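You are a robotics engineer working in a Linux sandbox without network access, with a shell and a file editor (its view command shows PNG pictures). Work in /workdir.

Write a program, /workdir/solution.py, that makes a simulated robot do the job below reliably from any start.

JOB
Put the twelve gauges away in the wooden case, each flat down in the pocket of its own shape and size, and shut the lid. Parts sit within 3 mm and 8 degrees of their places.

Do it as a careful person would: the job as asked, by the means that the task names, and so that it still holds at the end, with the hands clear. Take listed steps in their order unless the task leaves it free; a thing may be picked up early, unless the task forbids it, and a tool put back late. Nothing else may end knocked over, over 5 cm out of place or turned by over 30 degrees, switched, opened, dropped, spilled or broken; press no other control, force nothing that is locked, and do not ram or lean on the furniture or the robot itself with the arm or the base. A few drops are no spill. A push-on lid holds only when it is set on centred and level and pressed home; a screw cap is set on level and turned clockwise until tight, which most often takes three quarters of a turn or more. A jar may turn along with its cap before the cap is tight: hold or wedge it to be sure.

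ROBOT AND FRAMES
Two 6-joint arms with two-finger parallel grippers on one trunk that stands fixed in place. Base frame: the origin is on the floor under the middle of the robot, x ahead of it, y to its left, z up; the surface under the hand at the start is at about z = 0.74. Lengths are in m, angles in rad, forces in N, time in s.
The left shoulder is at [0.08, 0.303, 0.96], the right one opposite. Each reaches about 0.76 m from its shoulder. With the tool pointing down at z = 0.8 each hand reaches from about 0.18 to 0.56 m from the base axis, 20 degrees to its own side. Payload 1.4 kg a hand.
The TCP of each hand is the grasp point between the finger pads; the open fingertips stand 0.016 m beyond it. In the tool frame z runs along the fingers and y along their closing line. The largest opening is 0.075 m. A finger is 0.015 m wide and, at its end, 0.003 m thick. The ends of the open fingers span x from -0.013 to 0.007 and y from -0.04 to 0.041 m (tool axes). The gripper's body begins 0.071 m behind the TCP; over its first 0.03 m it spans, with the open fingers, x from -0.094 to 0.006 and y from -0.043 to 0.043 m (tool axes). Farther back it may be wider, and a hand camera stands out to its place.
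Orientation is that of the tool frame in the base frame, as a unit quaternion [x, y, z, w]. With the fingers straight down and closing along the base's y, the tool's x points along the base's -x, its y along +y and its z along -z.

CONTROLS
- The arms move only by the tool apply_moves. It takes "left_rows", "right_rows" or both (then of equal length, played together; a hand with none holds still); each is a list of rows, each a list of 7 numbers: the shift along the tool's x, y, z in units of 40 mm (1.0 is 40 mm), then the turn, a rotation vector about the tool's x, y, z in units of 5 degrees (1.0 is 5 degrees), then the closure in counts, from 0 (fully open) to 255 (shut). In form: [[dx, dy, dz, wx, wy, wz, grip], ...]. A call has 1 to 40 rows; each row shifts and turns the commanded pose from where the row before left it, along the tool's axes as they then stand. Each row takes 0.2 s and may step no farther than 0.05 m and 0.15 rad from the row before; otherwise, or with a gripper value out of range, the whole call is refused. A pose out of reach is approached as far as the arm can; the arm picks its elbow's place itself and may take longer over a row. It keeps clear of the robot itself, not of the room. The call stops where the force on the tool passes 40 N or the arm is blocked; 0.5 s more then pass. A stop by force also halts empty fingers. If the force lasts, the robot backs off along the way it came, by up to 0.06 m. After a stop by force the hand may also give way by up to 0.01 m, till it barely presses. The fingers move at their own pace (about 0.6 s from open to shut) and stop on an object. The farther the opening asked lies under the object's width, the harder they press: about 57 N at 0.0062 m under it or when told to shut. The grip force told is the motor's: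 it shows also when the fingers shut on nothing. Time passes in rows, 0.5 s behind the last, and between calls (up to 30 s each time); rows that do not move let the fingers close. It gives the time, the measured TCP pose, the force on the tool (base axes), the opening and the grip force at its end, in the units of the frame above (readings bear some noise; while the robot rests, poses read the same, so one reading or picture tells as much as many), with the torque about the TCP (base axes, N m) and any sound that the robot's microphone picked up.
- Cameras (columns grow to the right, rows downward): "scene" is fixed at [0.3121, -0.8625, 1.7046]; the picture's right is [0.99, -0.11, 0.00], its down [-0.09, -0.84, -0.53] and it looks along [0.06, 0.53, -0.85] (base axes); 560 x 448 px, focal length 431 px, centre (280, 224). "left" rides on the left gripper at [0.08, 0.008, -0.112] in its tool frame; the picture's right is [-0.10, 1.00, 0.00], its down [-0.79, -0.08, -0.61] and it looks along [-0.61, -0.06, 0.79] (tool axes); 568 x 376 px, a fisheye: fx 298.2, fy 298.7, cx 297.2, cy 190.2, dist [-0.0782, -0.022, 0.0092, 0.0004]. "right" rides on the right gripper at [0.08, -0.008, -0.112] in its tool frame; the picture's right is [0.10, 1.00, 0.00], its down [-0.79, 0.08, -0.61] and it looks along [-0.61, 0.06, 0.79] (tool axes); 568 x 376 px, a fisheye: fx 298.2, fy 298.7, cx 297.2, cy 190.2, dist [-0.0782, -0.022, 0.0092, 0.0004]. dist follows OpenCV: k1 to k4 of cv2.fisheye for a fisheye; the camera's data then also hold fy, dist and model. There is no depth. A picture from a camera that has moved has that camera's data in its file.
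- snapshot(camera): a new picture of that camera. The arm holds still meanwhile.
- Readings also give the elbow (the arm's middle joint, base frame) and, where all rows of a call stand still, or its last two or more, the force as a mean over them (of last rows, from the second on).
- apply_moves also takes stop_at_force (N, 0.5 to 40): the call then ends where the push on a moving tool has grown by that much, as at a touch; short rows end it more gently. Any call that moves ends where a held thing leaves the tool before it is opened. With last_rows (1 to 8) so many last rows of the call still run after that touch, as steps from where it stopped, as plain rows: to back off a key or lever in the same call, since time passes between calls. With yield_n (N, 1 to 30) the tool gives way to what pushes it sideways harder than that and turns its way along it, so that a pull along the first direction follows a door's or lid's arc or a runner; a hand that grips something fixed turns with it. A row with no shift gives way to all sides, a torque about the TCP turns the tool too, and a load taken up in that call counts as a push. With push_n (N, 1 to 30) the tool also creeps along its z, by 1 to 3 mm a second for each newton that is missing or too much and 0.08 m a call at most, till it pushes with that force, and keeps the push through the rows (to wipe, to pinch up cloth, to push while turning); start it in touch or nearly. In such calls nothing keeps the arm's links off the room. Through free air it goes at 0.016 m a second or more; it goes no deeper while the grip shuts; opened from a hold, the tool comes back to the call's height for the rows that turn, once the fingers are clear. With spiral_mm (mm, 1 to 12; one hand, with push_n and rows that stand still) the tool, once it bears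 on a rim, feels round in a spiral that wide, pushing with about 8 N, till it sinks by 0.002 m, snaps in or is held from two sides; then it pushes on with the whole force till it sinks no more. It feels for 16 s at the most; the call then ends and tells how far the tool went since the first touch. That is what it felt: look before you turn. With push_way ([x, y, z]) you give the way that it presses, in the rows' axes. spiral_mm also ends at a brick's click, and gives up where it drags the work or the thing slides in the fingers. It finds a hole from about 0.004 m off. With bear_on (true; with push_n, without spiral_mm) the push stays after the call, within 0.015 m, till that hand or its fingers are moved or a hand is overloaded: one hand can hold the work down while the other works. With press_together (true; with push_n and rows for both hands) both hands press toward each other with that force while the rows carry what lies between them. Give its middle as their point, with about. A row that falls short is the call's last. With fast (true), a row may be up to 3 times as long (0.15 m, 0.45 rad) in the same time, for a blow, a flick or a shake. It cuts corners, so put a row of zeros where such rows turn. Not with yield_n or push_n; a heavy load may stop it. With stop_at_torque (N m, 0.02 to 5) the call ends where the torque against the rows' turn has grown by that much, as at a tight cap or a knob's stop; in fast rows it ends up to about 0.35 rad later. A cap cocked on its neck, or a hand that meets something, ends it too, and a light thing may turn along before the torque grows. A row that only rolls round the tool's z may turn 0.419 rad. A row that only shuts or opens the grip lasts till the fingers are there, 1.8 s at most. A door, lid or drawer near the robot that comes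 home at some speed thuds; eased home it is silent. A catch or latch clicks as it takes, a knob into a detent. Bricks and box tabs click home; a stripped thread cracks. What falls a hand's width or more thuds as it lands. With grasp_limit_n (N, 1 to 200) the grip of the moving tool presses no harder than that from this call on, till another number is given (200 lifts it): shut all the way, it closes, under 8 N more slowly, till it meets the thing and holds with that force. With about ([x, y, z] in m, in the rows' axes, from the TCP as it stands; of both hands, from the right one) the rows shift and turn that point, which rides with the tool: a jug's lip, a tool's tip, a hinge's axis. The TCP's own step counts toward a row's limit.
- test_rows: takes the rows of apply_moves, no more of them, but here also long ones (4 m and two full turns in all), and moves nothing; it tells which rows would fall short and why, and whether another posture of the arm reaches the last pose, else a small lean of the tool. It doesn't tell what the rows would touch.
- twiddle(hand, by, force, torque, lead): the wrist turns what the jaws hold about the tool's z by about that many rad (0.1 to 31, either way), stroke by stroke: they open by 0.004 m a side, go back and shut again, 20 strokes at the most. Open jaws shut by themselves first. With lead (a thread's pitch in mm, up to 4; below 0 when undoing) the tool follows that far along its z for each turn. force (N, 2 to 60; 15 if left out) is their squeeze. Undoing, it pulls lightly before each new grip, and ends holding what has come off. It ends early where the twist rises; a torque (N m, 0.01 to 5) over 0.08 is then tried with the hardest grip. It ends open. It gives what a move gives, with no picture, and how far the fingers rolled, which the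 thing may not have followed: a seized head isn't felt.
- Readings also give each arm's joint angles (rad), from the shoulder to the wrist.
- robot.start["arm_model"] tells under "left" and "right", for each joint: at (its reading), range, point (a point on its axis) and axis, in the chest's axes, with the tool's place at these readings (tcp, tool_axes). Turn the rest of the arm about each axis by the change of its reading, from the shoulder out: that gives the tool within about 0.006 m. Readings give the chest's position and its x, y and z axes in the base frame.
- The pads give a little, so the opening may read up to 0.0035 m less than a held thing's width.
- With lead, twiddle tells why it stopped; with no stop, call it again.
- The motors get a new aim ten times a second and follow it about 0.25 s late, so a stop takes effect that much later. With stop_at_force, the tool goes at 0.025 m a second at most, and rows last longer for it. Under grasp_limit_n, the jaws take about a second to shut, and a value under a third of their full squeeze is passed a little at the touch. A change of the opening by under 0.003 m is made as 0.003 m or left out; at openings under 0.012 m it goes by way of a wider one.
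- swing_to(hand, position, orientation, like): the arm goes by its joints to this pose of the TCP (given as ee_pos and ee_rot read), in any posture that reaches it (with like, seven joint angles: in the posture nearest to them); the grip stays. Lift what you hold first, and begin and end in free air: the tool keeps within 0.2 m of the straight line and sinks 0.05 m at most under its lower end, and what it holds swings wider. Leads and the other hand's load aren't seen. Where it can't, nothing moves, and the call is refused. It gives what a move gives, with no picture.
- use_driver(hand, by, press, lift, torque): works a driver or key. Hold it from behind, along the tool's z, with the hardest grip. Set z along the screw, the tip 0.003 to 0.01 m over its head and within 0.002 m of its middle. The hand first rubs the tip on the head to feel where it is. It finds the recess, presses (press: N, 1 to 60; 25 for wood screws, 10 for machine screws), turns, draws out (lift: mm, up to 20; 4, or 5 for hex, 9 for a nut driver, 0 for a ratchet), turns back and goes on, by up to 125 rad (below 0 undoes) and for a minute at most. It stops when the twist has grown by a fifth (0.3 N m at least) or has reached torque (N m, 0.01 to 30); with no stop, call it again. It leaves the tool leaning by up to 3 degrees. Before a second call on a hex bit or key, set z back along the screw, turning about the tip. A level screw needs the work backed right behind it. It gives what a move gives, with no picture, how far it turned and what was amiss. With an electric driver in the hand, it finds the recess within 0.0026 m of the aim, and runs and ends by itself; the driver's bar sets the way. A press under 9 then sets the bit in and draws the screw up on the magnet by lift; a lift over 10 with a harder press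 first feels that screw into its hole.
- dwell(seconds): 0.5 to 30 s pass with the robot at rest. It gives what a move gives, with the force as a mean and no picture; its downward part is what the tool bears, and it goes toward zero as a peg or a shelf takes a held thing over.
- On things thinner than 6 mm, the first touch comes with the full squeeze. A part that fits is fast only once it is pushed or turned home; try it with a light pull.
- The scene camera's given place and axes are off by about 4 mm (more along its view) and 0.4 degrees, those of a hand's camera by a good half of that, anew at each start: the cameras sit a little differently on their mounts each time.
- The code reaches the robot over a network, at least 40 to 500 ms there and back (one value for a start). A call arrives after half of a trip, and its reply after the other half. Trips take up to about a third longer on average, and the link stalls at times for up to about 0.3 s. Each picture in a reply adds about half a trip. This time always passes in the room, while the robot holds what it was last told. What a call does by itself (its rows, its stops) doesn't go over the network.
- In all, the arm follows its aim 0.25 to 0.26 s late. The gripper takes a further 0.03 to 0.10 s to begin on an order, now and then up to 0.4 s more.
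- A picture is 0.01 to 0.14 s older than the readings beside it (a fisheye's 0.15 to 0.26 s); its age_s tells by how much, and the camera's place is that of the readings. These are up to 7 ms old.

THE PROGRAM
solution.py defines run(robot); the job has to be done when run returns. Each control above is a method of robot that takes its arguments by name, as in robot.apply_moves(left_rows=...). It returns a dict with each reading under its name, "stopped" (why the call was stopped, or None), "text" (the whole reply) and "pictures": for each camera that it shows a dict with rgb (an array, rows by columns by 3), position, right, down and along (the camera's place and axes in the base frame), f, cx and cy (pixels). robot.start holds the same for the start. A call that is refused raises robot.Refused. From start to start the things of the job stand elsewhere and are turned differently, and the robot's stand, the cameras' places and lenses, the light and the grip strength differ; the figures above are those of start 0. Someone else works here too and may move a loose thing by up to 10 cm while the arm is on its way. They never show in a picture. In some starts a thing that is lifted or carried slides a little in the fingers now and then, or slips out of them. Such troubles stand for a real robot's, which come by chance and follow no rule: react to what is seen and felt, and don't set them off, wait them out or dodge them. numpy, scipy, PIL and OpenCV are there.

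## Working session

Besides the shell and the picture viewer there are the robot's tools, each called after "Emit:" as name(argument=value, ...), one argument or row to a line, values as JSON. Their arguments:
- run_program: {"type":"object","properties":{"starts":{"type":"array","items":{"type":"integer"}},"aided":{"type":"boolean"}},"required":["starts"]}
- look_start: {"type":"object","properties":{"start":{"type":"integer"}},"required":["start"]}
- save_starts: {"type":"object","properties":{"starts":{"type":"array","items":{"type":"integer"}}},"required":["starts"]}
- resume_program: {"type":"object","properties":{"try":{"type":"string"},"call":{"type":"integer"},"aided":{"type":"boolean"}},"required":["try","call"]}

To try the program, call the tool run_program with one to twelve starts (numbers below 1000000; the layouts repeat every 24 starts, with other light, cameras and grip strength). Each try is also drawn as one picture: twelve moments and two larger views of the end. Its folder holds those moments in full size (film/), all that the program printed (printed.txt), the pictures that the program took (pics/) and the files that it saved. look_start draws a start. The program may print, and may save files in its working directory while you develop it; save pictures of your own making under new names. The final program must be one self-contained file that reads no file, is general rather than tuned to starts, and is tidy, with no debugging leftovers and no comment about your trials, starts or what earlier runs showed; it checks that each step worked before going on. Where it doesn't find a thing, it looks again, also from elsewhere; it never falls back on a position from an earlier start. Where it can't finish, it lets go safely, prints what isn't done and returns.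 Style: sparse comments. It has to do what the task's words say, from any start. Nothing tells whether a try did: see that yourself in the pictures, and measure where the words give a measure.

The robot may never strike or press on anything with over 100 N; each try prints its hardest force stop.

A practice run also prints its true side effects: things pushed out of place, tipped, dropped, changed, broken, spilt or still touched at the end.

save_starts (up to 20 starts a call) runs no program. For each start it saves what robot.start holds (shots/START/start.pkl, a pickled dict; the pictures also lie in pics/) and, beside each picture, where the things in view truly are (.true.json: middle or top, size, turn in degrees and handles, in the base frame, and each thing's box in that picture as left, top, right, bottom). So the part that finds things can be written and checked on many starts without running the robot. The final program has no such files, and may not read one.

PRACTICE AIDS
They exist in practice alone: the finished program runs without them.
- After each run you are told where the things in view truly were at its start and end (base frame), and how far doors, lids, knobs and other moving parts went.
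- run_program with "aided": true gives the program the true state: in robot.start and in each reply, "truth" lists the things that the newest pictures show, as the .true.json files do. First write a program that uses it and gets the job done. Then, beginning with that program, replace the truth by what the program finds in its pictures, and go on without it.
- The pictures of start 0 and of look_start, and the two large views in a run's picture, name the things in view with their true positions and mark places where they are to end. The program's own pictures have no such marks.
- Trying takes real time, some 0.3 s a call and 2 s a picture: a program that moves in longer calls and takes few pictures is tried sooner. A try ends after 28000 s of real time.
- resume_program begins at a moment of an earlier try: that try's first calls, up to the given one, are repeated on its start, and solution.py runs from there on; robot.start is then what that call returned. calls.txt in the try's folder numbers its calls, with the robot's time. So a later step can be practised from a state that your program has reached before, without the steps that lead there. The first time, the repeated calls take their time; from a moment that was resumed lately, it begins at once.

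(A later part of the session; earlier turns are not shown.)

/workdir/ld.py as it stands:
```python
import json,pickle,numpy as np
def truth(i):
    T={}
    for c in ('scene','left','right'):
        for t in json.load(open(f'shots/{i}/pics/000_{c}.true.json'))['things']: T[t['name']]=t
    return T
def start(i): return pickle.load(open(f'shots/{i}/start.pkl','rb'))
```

View /workdir/v/sc2.png

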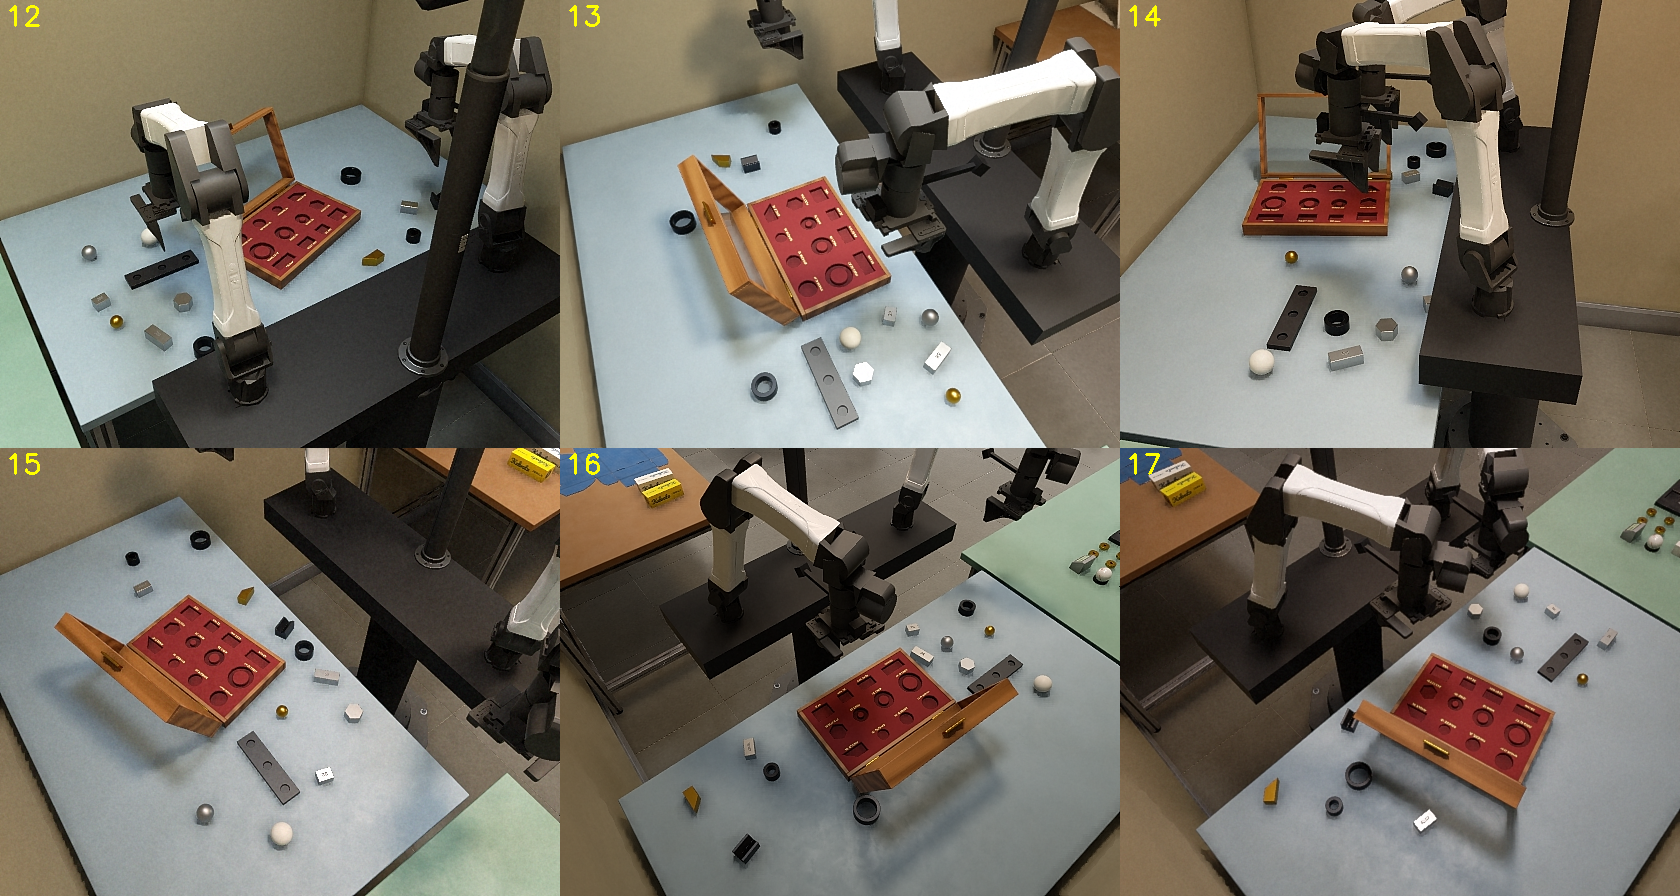

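View /workdir/v/sc3.png

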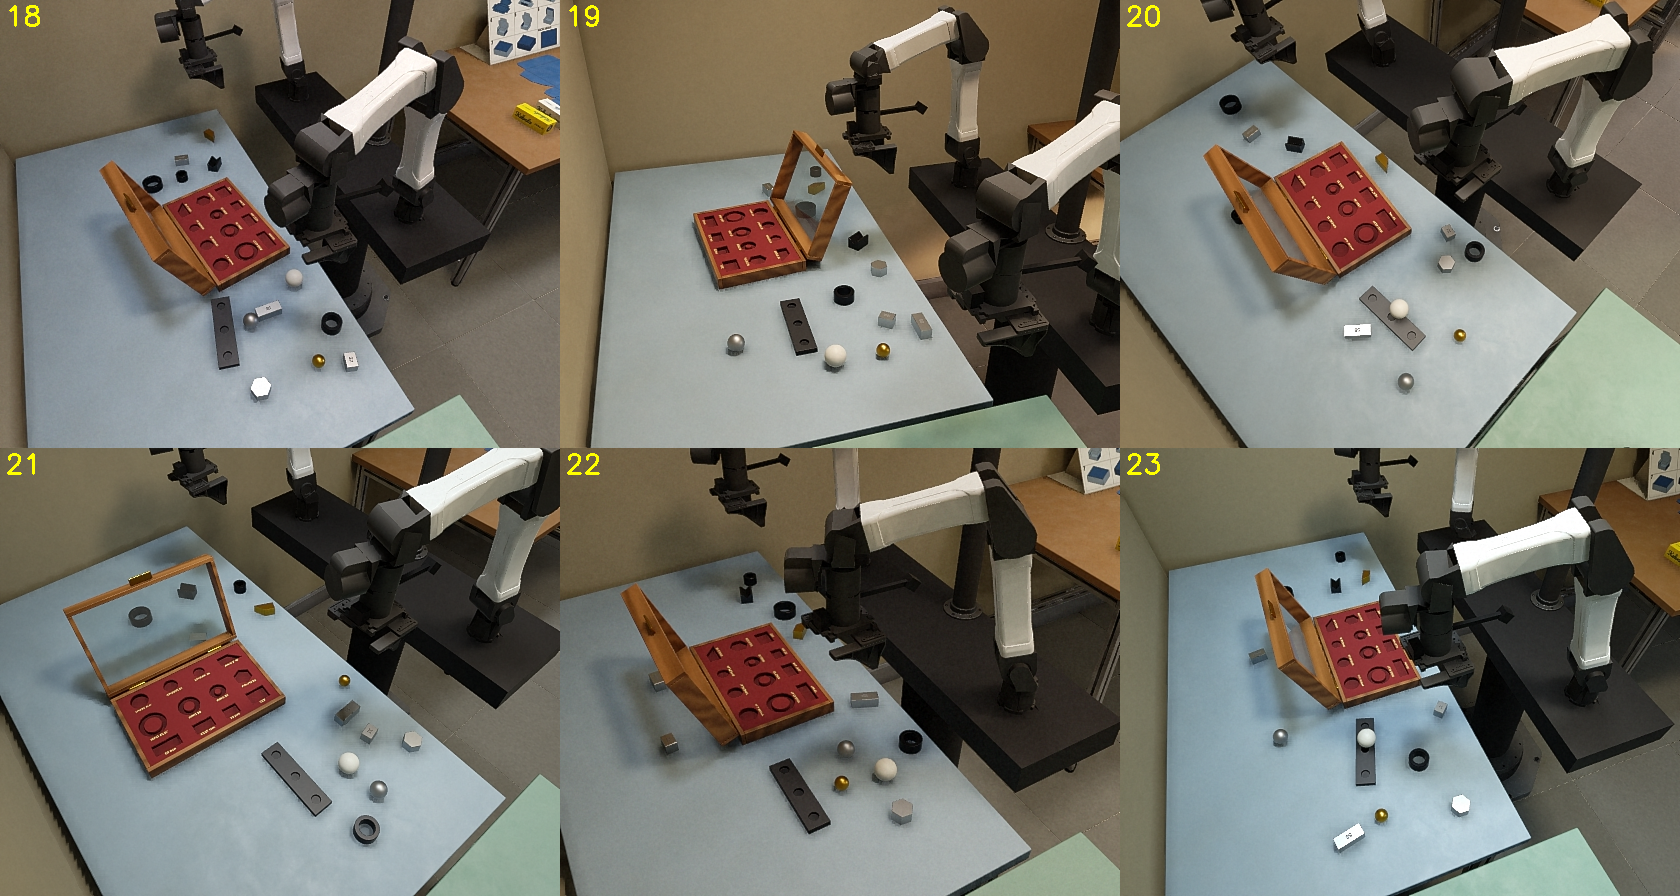

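```bash
cd /workdir; python3 -c "
from ld import *
names={}
for i in range(40):
    T=truth(i)
    for k,t in T.items():
        names.setdefault(k,[]).append((i,t))
for k,v in names.items():
    print(k,len(v),set(tuple(t.get('size',())) for i,t in v), set(t.get('tilt') for i,t in v) if 'sphere' not in k else '', set(t['centre'][2] for i,t in v), set(kk for i,t in v for kk in t))
print(truth(19))
"
cat > plot.py <<'E'
from ld import *
import cv2
def draw(i):
    T=truth(i); 
    if i+24<40:
        for k,t in truth(i+24).items(): T.setdefault(k,t)
    im=np.full((400,560,3),255,np.uint8); S=340
    P=lambda x,y:(int(270-y*S),int(370-x*S))
    for s in(1,-1):
        cv2.circle(im,P(.06,.3*s),4,(0,0,0),-1)
        for r in (.5,.6): cv2.circle(im,P(.06,.3*s),int(r*S),(200,200,200),1)
    for k,t in T.items():
        c=t['centre']
        if 'lid' in k:
            h=t['handles'][0];a=t['axis']
            cv2.line(im,P(h[0]-a[0]*.165,h[1]-a[1]*.165),P(h[0]+a[0]*.165,h[1]+a[1]*.165),(0,120,255),2);continue
        y=np.radians(t['yaw']);R=np.array([[np.cos(y),-np.sin(y)],[np.sin(y),np.cos(y)]])
        pts=[P(*(c[:2]+R@(np.array(t['size'][:2])*[a,b]/2))) for a,b in((1,1),(1,-1),(-1,-1),(-1,1))]
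        cv2.polylines(im,[np.array(pts)],True,(0,0,200) if 'case' in k else (0,100,0),1)
        if 'case' in k: cv2.line(im,pts[0],pts[3],(255,0,0),2)
        else: cv2.putText(im,''.join(w[0] for w in k.split()),P(c[0],c[1]-.025),0,.33,(0,0,0),1)
    cv2.putText(im,str(i),(5,25),0,.8,(0,0,0),2)
    cv2.rectangle(im,(0,0),(559,399),(0,0,0))
    return im
for k in range(2):
    ims=[draw(i) for i in range(k*12,k*12+12)]
    cv2.imwrite(f'v/top{k}.png',np.vstack([np.hstack(ims[j*3:j*3+3]) for j in range(4)]))
E
python3 plot.py
```

```text
gauge case 40 {(0.33, 0.21, 0.032)} {0} {0.756} {'size', 'tilt', 'name', 'box', 'yaw', 'foot_top_z', 'centre'}
long gauge block 40 {(0.058, 0.024, 0.024)} {0} {0.752} {'size', 'tilt', 'name', 'box', 'yaw', 'foot_top_z', 'centre'}
medium gauge block 40 {(0.043, 0.024, 0.024)} {0} {0.752} {'size', 'tilt', 'name', 'box', 'yaw', 'foot_top_z', 'centre'}
short gauge block 40 {(0.032, 0.024, 0.024)} {0} {0.752} {'size', 'tilt', 'name', 'box', 'yaw', 'foot_top_z', 'centre'}
vee block 40 {(0.044, 0.032, 0.028)} {0} {0.754} {'size', 'tilt', 'name', 'box', 'yaw', 'foot_top_z', 'centre'}
large ring gauge 40 {(0.058, 0.058, 0.024)} {0} {0.752} {'size', 'tilt', 'name', 'box', 'yaw', 'foot_top_z', 'centre'}
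medium ring gauge 40 {(0.047, 0.047, 0.024)} {0} {0.752} {'size', 'tilt', 'name', 'box', 'yaw', 'foot_top_z', 'centre'}
small ring gauge 40 {(0.036, 0.036, 0.024)} {0} {0.752} {'size', 'tilt', 'name', 'box', 'yaw', 'foot_top_z', 'centre'}
hexagon gauge 40 {(0.036, 0.042, 0.024)} {0} {0.752} {'size', 'tilt', 'name', 'box', 'yaw', 'foot_top_z', 'centre'}
angle gauge 40 {(0.052, 0.024, 0.024)} {0} {0.752} {'size', 'tilt', 'name', 'box', 'yaw', 'foot_top_z', 'centre'}
large master sphere 40 {(0.043, 0.043, 0.043)}  {0.761, 0.773} {'size', 'tilt', 'name', 'box', 'yaw', 'foot_top_z', 'centre'}
medium master sphere 40 {(0.035, 0.035, 0.035)}  {0.757, 0.766} {'size', 'tilt', 'name', 'box', 'yaw', 'foot_top_z', 'centre'}
small master sphere 40 {(0.028, 0.028, 0.028)}  {0.754} {'size', 'tilt', 'name', 'box', 'yaw', 'foot_top_z', 'centre'}
gauge case lid 34 {()} {None} {0.863, 0.866} {'now', 'pivot', 'moves', 'name', 'box', 'shut_open', 'handles', 'centre', 'axis'}
sphere rest 33 {(0.17, 0.044, 0.012)}  {0.746} {'size', 'tilt', 'name', 'box', 'yaw', 'foot_top_z', 'centre'}
display unit 4 {(0.058, 0.038, 0.044)} {0} {0.762} {'size', 'tilt', 'name', 'box', 'yaw', 'foot_top_z', 'centre'}
test ball 4 {(0.043, 0.043, 0.043)} {55} {0.764} {'size', 'tilt', 'name', 'box', 'yaw', 'foot_top_z', 'centre'}
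rubber ring 1 {(0.044, 0.044, 0.008)} {0} {0.744} {'size', 'tilt', 'name', 'box', 'yaw', 'foot_top_z', 'centre'}
{'gauge case': {'name': 'gauge case', 'centre': [0.638, -0.336, 0.756], 'size': [0.33, 0.21, 0.032], 'yaw': 96.0, 'tilt': 0, 'foot_top_z': [0.74, 0.772], 'box': [206, 236, 340, 291]}, 'long gauge block': {'name': 'long gauge block', 'centre': [0.335, 0.094, 0.752], 'size': [0.058, 0.024, 0.024], 'yaw': -91.0, 'tilt': 0, 'foot_top_z': [0.74, 0.764], 'box': [497, 125, 530, 151]}, 'medium gauge block': {'name': 'medium gauge block', 'centre': [0.532, -0.611, 0.752], 'size': [0.043, 0.024, 0.024], 'yaw': 103.0, 'tilt': 0, 'foot_top_z': [0.74, 0.764], 'box': [86, 208, 112, 231]}, 'short gauge block': {'name': 'short gauge block', 'centre': [0.397, 0.056, 0.752], 'size': [0.032, 0.024, 0.024], 'yaw': -38.0, 'tilt': 0, 'foot_top_z': [0.74, 0.764], 'box': [476, 154, 501, 183]}, 'vee block': {'name': 'vee block', 'centre': [0.363, -0.26, 0.754], 'size': [0.044, 0.032, 0.028], 'yaw': 36.0, 'tilt': 0, 'foot_top_z': [0.74, 0.768], 'box': [270, 107, 313, 156]}, 'large ring gauge': {'name': 'large ring gauge', 'centre': [0.455, -0.461, 0.752], 'size': [0.058, 0.058, 0.024], 'yaw': -83.0, 'tilt': 0, 'foot_top_z': [0.74, 0.764], 'box': [135, 166, 175, 208]}, 'medium ring gauge': {'name': 'medium ring gauge', 'centre': [0.46, -0.051, 0.752], 'size': [0.047, 0.047, 0.024], 'yaw': -77.0, 'tilt': 0, 'foot_top_z': [0.74, 0.764], 'box': [410, 182, 442, 216]}, 'small ring gauge': {'name': 'small ring gauge', 'centre': [0.369, -0.694, 0.752], 'size': [0.036, 0.036, 0.024], 'yaw': -89.0, 'tilt': 0, 'foot_top_z': [0.74, 0.764], 'box': [37, 129, 57, 158]}, 'hexagon gauge': {'name': 'hexagon gauge', 'centre': [0.352, -0.13, 0.752], 'size': [0.036, 0.042, 0.024], 'yaw': -128.0, 'tilt': 0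, 'foot_top_z': [0.74, 0.764], 'box': [378, 111, 412, 148]}, 'angle gauge': {'name': 'angle gauge', 'centre': [0.393, -0.587, 0.752], 'size': [0.052, 0.024, 0.024], 'yaw': -142.0, 'tilt': 0, 'foot_top_z': [0.74, 0.764], 'box': [73, 131, 103, 172]}, 'large master sphere': {'name': 'large master sphere', 'centre': [0.533, 0.143, 0.761], 'size': [0.043, 0.043, 0.043], 'yaw': 13.0, 'tilt': 0, 'foot_top_z': [0.74, 0.783], 'box': [484, 222, 504, 245]}, 'medium master sphere': {'name': 'medium master sphere', 'centre': [0.713, 0.049, 0.757], 'size': [0.035, 0.035, 0.035], 'yaw': 134.0, 'tilt': 0, 'foot_top_z': [0.74, 0.775]}, 'small master sphere': {'name': 'small master sphere', 'centre': [0.436, 0.145, 0.754], 'size': [0.028, 0.028, 0.028], 'yaw': -115.0, 'tilt': 0, 'foot_top_z': [0.74, 0.768], 'box': [506, 183, 519, 199]}, 'gauge case lid': {'name': 'gauge case lid', 'centre': [0.468, -0.353, 0.863], 'handles': [[0.436, -0.356, 0.972]], 'moves': 'turns', 'axis': [0.1, -0.99, 0.0], 'pivot': [0.531, -0.346, 0.772], 'now': 112.0, 'shut_open': [0.0, 112.0], 'box': [52, 204, 361, 340]}, 'display unit': {'name': 'display unit', 'centre': [0.467, 0.562, 0.762], 'size': [0.058, 0.038, 0.044], 'yaw': -94.0, 'tilt': 0, 'foot_top_z': [0.74, 0.784], 'box': [573, 195, 588, 219]}, 'test ball': {'name': 'test ball', 'centre': [0.541, 0.562, 0.764], 'size': [0.043, 0.043, 0.043], 'yaw': -90.0, 'tilt': 55, 'foot_top_z': [0.735, 0.794], 'box': [567, 219, 578, 235]}}
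```

View /workdir/v/top0.png

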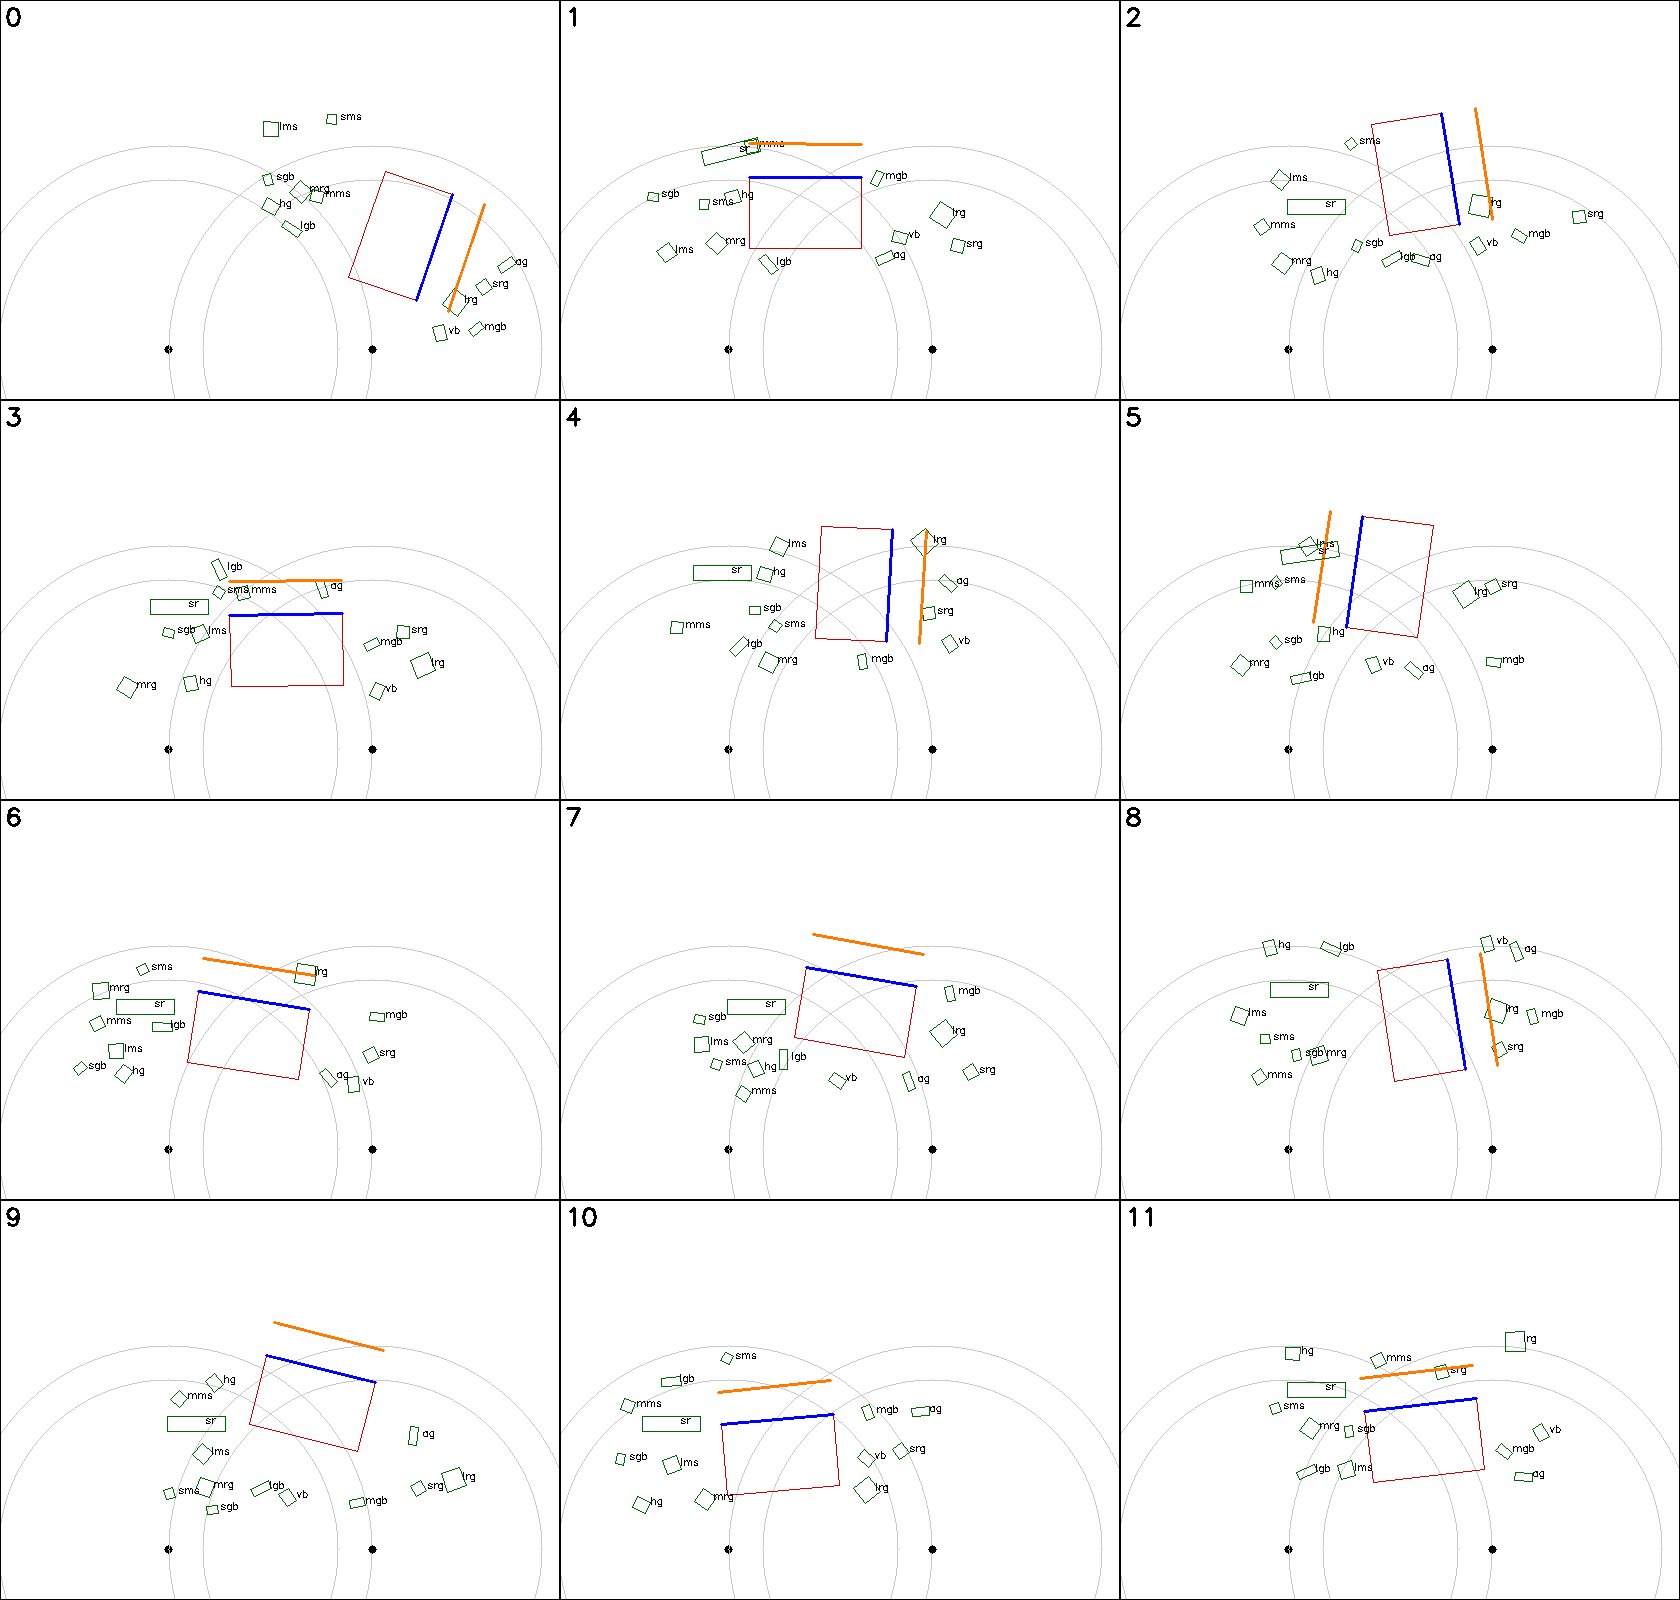

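View /workdir/v/top1.png

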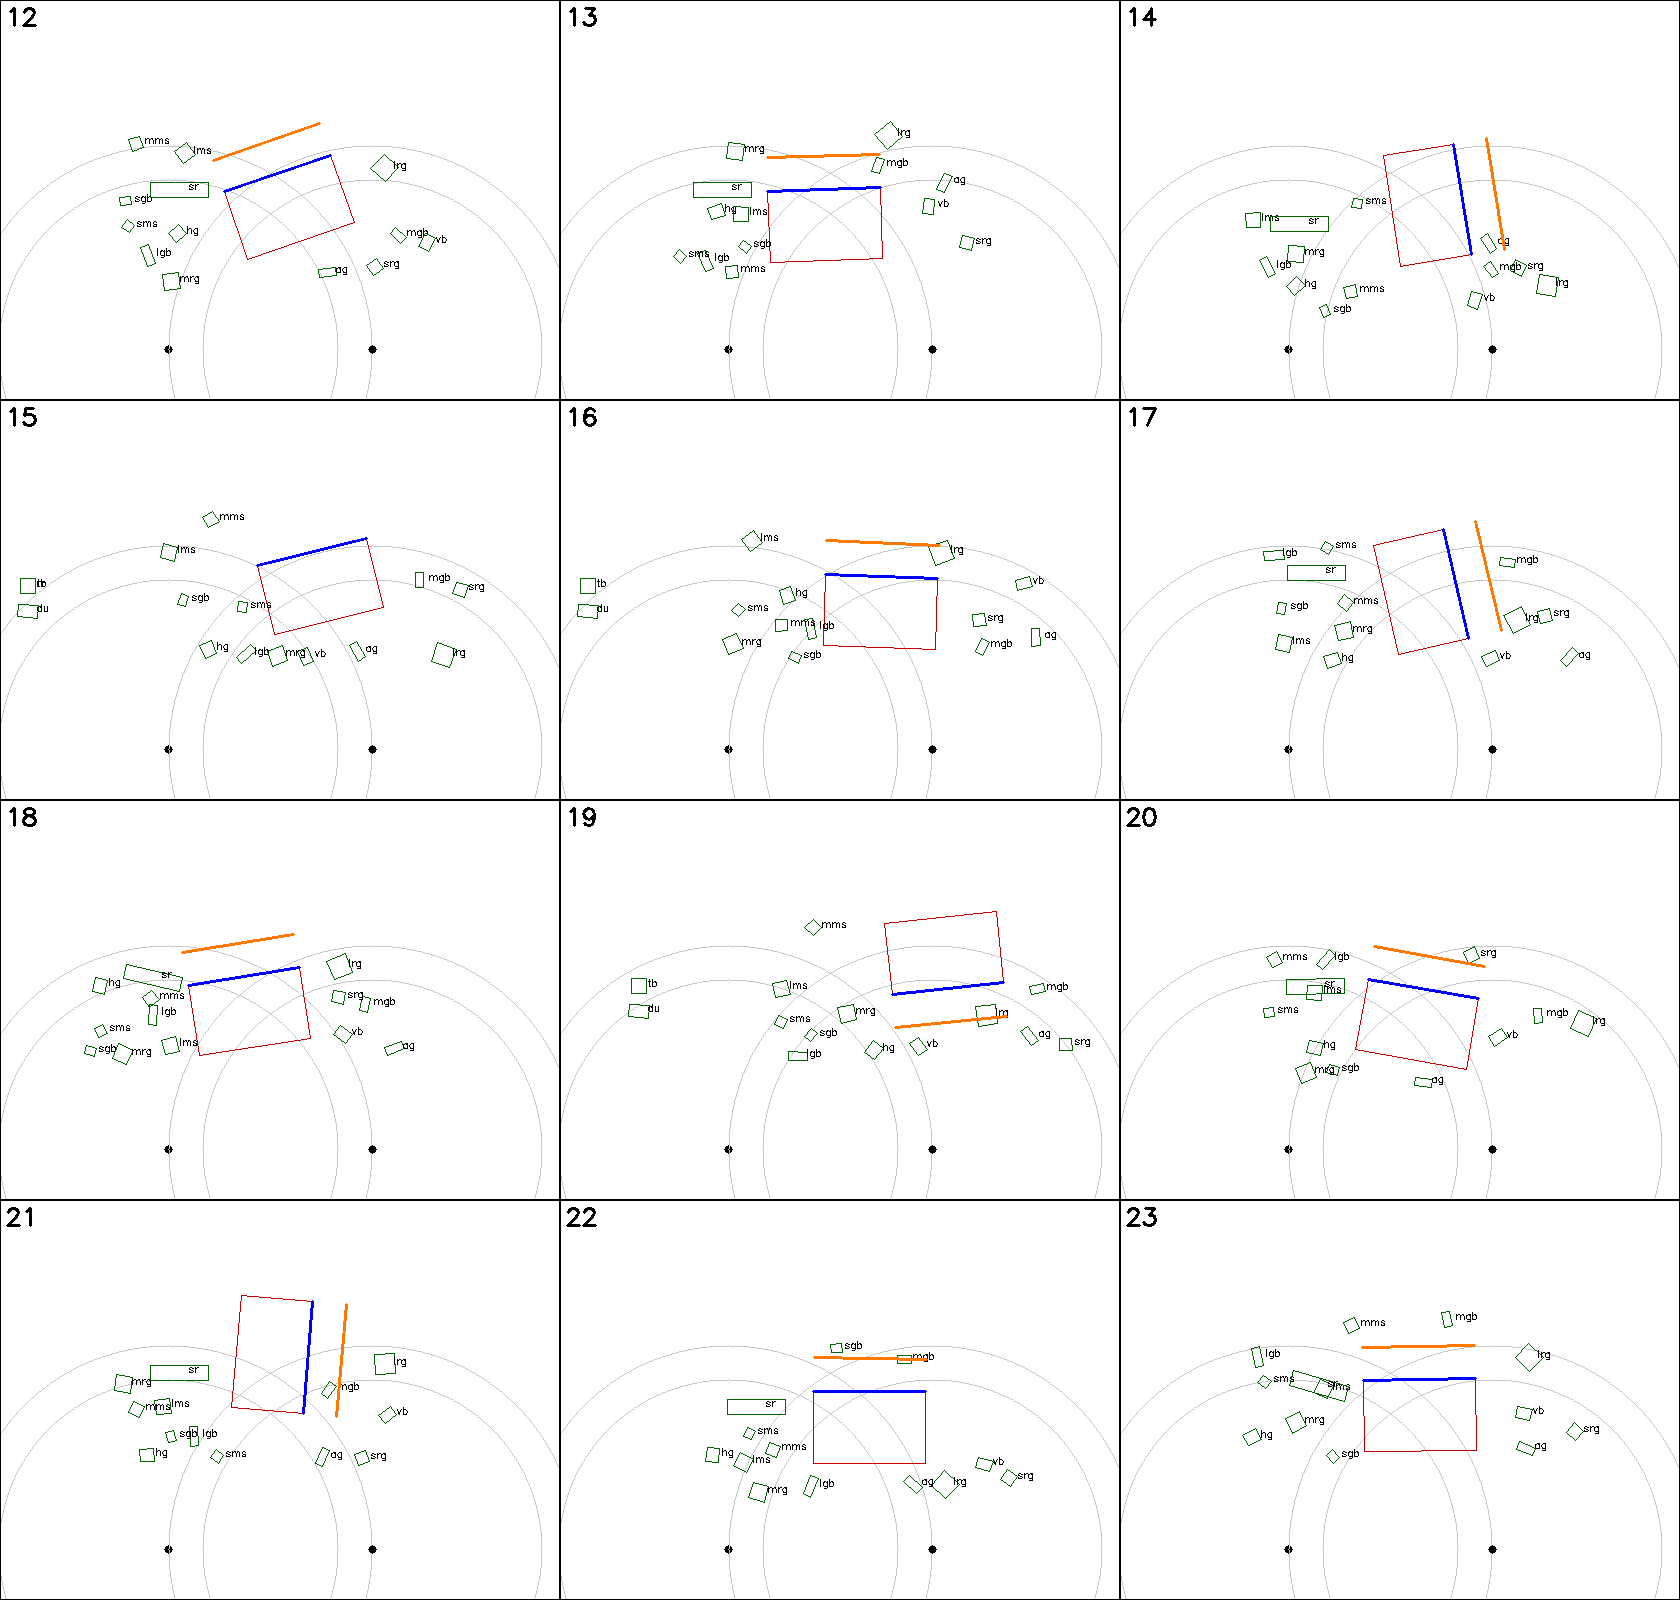

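```bash
cd /workdir; cat > solution.py <<'E'
import numpy as np, time, os, pickle
from scipy.spatial.transform import Rotation as Ro
def run(robot):
    print(os.getcwd(), [k for k in robot.start])
    def show(tag,r,h='left'):
        print(tag,'t',r.get('t'),r.get(h+'_ee_pos'),r.get(h+'_ee_rot'),r.get(h+'_force'),r.get(h+'_opening'),r.get(h+'_joint angles'),r['stopped'],list(r['pictures']), 'wall %.2f'%(time.time()-t0))
    t0=time.time()
    show('start',robot.start)
    r=robot.apply_moves(left_rows=[[0,0,0,0,0,0,0]]); show('zero',r); print(r['text']); print([k for k in r])
    for i in range(3):
        r=robot.apply_moves(left_rows=[[0,0,0,0,0,0,0]]); show('zero',r)
    r=robot.apply_moves(left_rows=[[0,0,1,0,0,0,0]]*2); show('down80',r)
    for i in range(2):
        r=robot.apply_moves(left_rows=[[0,0,0,0,0,0,0]]); show('zero',r)
    for ax in range(3):
      for sg in (1,-1):
        for i in range(10):
            row=[0]*7; row[ax]=sg*0.05
            r=robot.apply_moves(left_rows=[row]); show(f'ax{ax} {sg*2}mm',r)
    r=robot.snapshot(camera='left'); print(r['text']); print([k for k in r]); print(r.get('truth'))
    r=robot.test_rows(left_rows=[[-10,0,0,0,0,0,0]]); print(r)
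    r=robot.swing_to(hand='left',position=[0.35,0.2,0.86],orientation=[0,1,0,0]); show('swing',r); print(r['text'])
    r=robot.apply_moves(left_rows=[[0,0,0,0,0,0,0]]); show('zero',r)
    r=robot.swing_to(hand='left',position=[0.353,0.2,0.86],orientation=[0,1,0,0]); show('swing',r)
    r=robot.snapshot(camera='left')
    for g in (60,128,200,255):
        r=robot.apply_moves(left_rows=[[0,0,0,0,0,0,g]]); show('grip%d'%g,r)
        r=robot.snapshot(camera='left')
    r=robot.apply_moves(left_rows=[[0,0,0,0,0,0,0]])
    r=robot.swing_to(hand='left',position=[0.40,0.0,0.88],orientation=[0,1,0,0]); show('swing',r)
    r=robot.snapshot(camera='left')
    r=robot.swing_to(hand='left',position=[0.40,0.0,0.81],orientation=[0,1,0,0]); show('swing',r)
    r=robot.snapshot(camera='left')
    r=robot.snapshot(camera='scene'); show('end',r)
E
```

```text
(no output)
```

Emit:
run_program(
  starts=[7],
  aided=true,
)

```text
start 7: the program ran to its end; ended at 71 s after 87 calls; force stops 0; side effects: none; picture: runs/003_start7/film.png
truly, at the start (base frame, m): gauge case middle [0.464, -0.075, 0.756], turned -100.0 degrees; long gauge block middle [0.325, 0.137, 0.752], turned -180.0 degrees; medium gauge block middle [0.518, -0.353, 0.752], turned -168.0 degrees; short gauge block middle [0.442, 0.383, 0.752], turned -101.0 degrees; vee block middle [0.262, -0.022, 0.754], turned 54.0 degrees; large ring gauge middle [0.402, -0.334, 0.752], turned 39.0 degrees; medium ring gauge middle [0.375, 0.253, 0.752], turned 41.0 degrees; small ring gauge middle [0.288, -0.414, 0.752], turned -58.0 degrees; hexagon gauge middle [0.297, 0.218, 0.752], turned 113.0 degrees; angle gauge middle [0.26, -0.232, 0.752], turned 20.0 degrees; large master sphere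 middle [0.369, 0.377, 0.761], turned 93.0 degrees; medium master sphere middle [0.224, 0.255, 0.757], turned -33.0 degrees; small master sphere middle [0.311, 0.333, 0.754], turned -107.0 degrees; sphere rest middle [0.48, 0.216, 0.746], turned -90.0 degrees
truly, at the end (base frame, m): gauge case middle [0.464, -0.075, 0.756], turned -100.0 degrees; long gauge block middle [0.325, 0.137, 0.752], turned -180.0 degrees; medium gauge block middle [0.518, -0.353, 0.752], turned -168.0 degrees; short gauge block middle [0.442, 0.383, 0.752], turned -101.0 degrees; vee block middle [0.262, -0.022, 0.754], turned 54.0 degrees; large ring gauge middle [0.402, -0.334, 0.752], turned 39.0 degrees; medium ring gauge middle [0.375, 0.253, 0.752], turned 41.0 degrees; small ring gauge middle [0.288, -0.414, 0.752], turned -58.0 degrees; hexagon gauge middle [0.297, 0.218, 0.752], turned 113.0 degrees; angle gauge middle [0.26, -0.232, 0.752], turned 20.0 degrees; large master sphere middle [0.369, 0.377, 0.761], turned 93.0 degrees; medium master sphere middle [0.224, 0.255, 0.757], turned -33.0 degrees; small master sphere middle [0.311, 0.333, 0.754], turned -107.0 degrees; sphere rest middle [0.48, 0.216, 0.746], turned -90.0 degrees; gauge case lid middle [0.632, -0.106, 0.863], turned to 112.0 degrees (shut 0.0, open 112.0)
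truly, parts that move: gauge case lid turns from 0 (shut) to 112 (open) degrees: 112 at the start, 112 to 112 on the way, 112 at the end
0.775]}, {'name': 'small master sphere', 'centre': [0.311, 0.333, 0.754], 'size': [0.028, 0.028, 0.028], 'yaw': -107.0, 'tilt': 0, 'foot_top_z': [0.74, 0.768]}, {'name': 'sphere rest', 'centre': [0.48, 0.216, 0.746], 'size': [0.17, 0.044, 0.012], 'yaw': -90.0, 'tilt': 0, 'foot_top_z': [0.74, 0.752]}], 'pictures': {}}
swing t 59.2 [0.3369, 0.2074, 0.8614] [0.01, 1.0, 0.008, -0.021] [-3.8, 2.0, -0.8] 0.075 [0.286, 0.374, 0.0, 1.873, 0.941, 1.576, 0.267] None [] wall 60.48
t: 59.2
left_ee_pos: [0.3369, 0.2074, 0.8614]
left_ee_rot: [0.01, 1.0, 0.008, -0.021]
left_force: [-3.8, 2.0, -0.8]
left_ft_torque: [0.12, 0.07, -0.11]
left_opening: 0.075
left_finger_force: 0.1
left_joint angles: [0.286, 0.374, 0.0, 1.873, 0.941, 1.576, 0.267]
left_elbow: [0.172, 0.267, 1.2061]
right_ee_pos: [0.2937, -0.4075, 0.9905]
right_ee_rot: [0.004, 1.0, -0.002, -0.01]
right_force: [0.7, 0.1, 0.3]
right_ft_torque: [-0.02, 0.0, -0.02]
right_opening: 0.075
right_finger_force: 0.0
right_joint angles: [-0.365, 0.115, 0.0, 1.665, 1.379, 1.581, -0.356]
right_elbow: [0.1069, -0.318, 1.2219]
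chest position: [-0.0001, -0.0002, 0.9601]
chest axes: [[1.0, 0.0, -0.0001], [0.0, 1.0, 0.0], [0.0001, 0.0, 1.0]]
zero t 60.1 [0.3427, 0.2045, 0.8602] [0.003, 1.0, 0.004, -0.009] [-5.6, 2.9, -0.9] 0.075 [0.286, 0.374, 0.0, 1.871, 0.916, 1.574, 0.281] None [] wall 61.39
swing t 61.0 [0.347, 0.2039, 0.8619] [0.003, 1.0, 0.004, -0.004] [-5.8, 2.2, 0.4] 0.075 [0.286, 0.375, 0.0, 1.859, 0.916, 1.574, 0.281] None [] wall 62.23
grip60 t 62.2 [0.347, 0.2039, 0.8614] [0.003, 1.0, 0.004, -0.004] [-5.4, 2.2, 0.3] 0.057 [0.286, 0.379, 0.0, 1.857, 0.916, 1.576, 0.281] None [] wall 65.01
grip128 t 63.5 [0.347, 0.2036, 0.8614] [0.003, 1.0, 0.004, -0.004] [-5.4, 2.6, 0.0] 0.0369 [0.286, 0.379, 0.0, 1.857, 0.916, 1.576, 0.281] None [] wall 67.52
grip200 t 64.8 [0.3479, 0.2033, 0.8619] [0.003, 1.0, 0.004, -0.004] [-6.3, 3.0, -0.8] 0.0161 [0.286, 0.379, 0.0, 1.855, 0.916, 1.576, 0.281] None [] wall 69.79
grip255 t 65.9 [0.3481, 0.2033, 0.862] [0.003, 1.0, 0.004, -0.004] [-5.2, 1.2, 0.0] 0.0 [0.286, 0.379, 0.0, 1.854, 0.916, 1.576, 0.281] None [] wall 71.86
swing t 69.5 [0.4025, -0.0037, 0.8836] [0.019, 1.0, -0.012, 0.015] [-10.1, 6.7, -1.9] 0.075 [0.668, 0.93, 0.0, 0.852, 1.323, 1.569, 0.63] None [] wall 75.75
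swing t 70.8 [0.3923, 0.002, 0.8192] [0.01, 1.0, 0.008, -0.012] [-0.3, -0.6, 1.1] 0.075 [0.67, 0.983, 0.0, 1.019, 1.168, 1.569, 0.651] None [] wall 78.21
end t None None None None None None None ['scene'] wall 80.42
```

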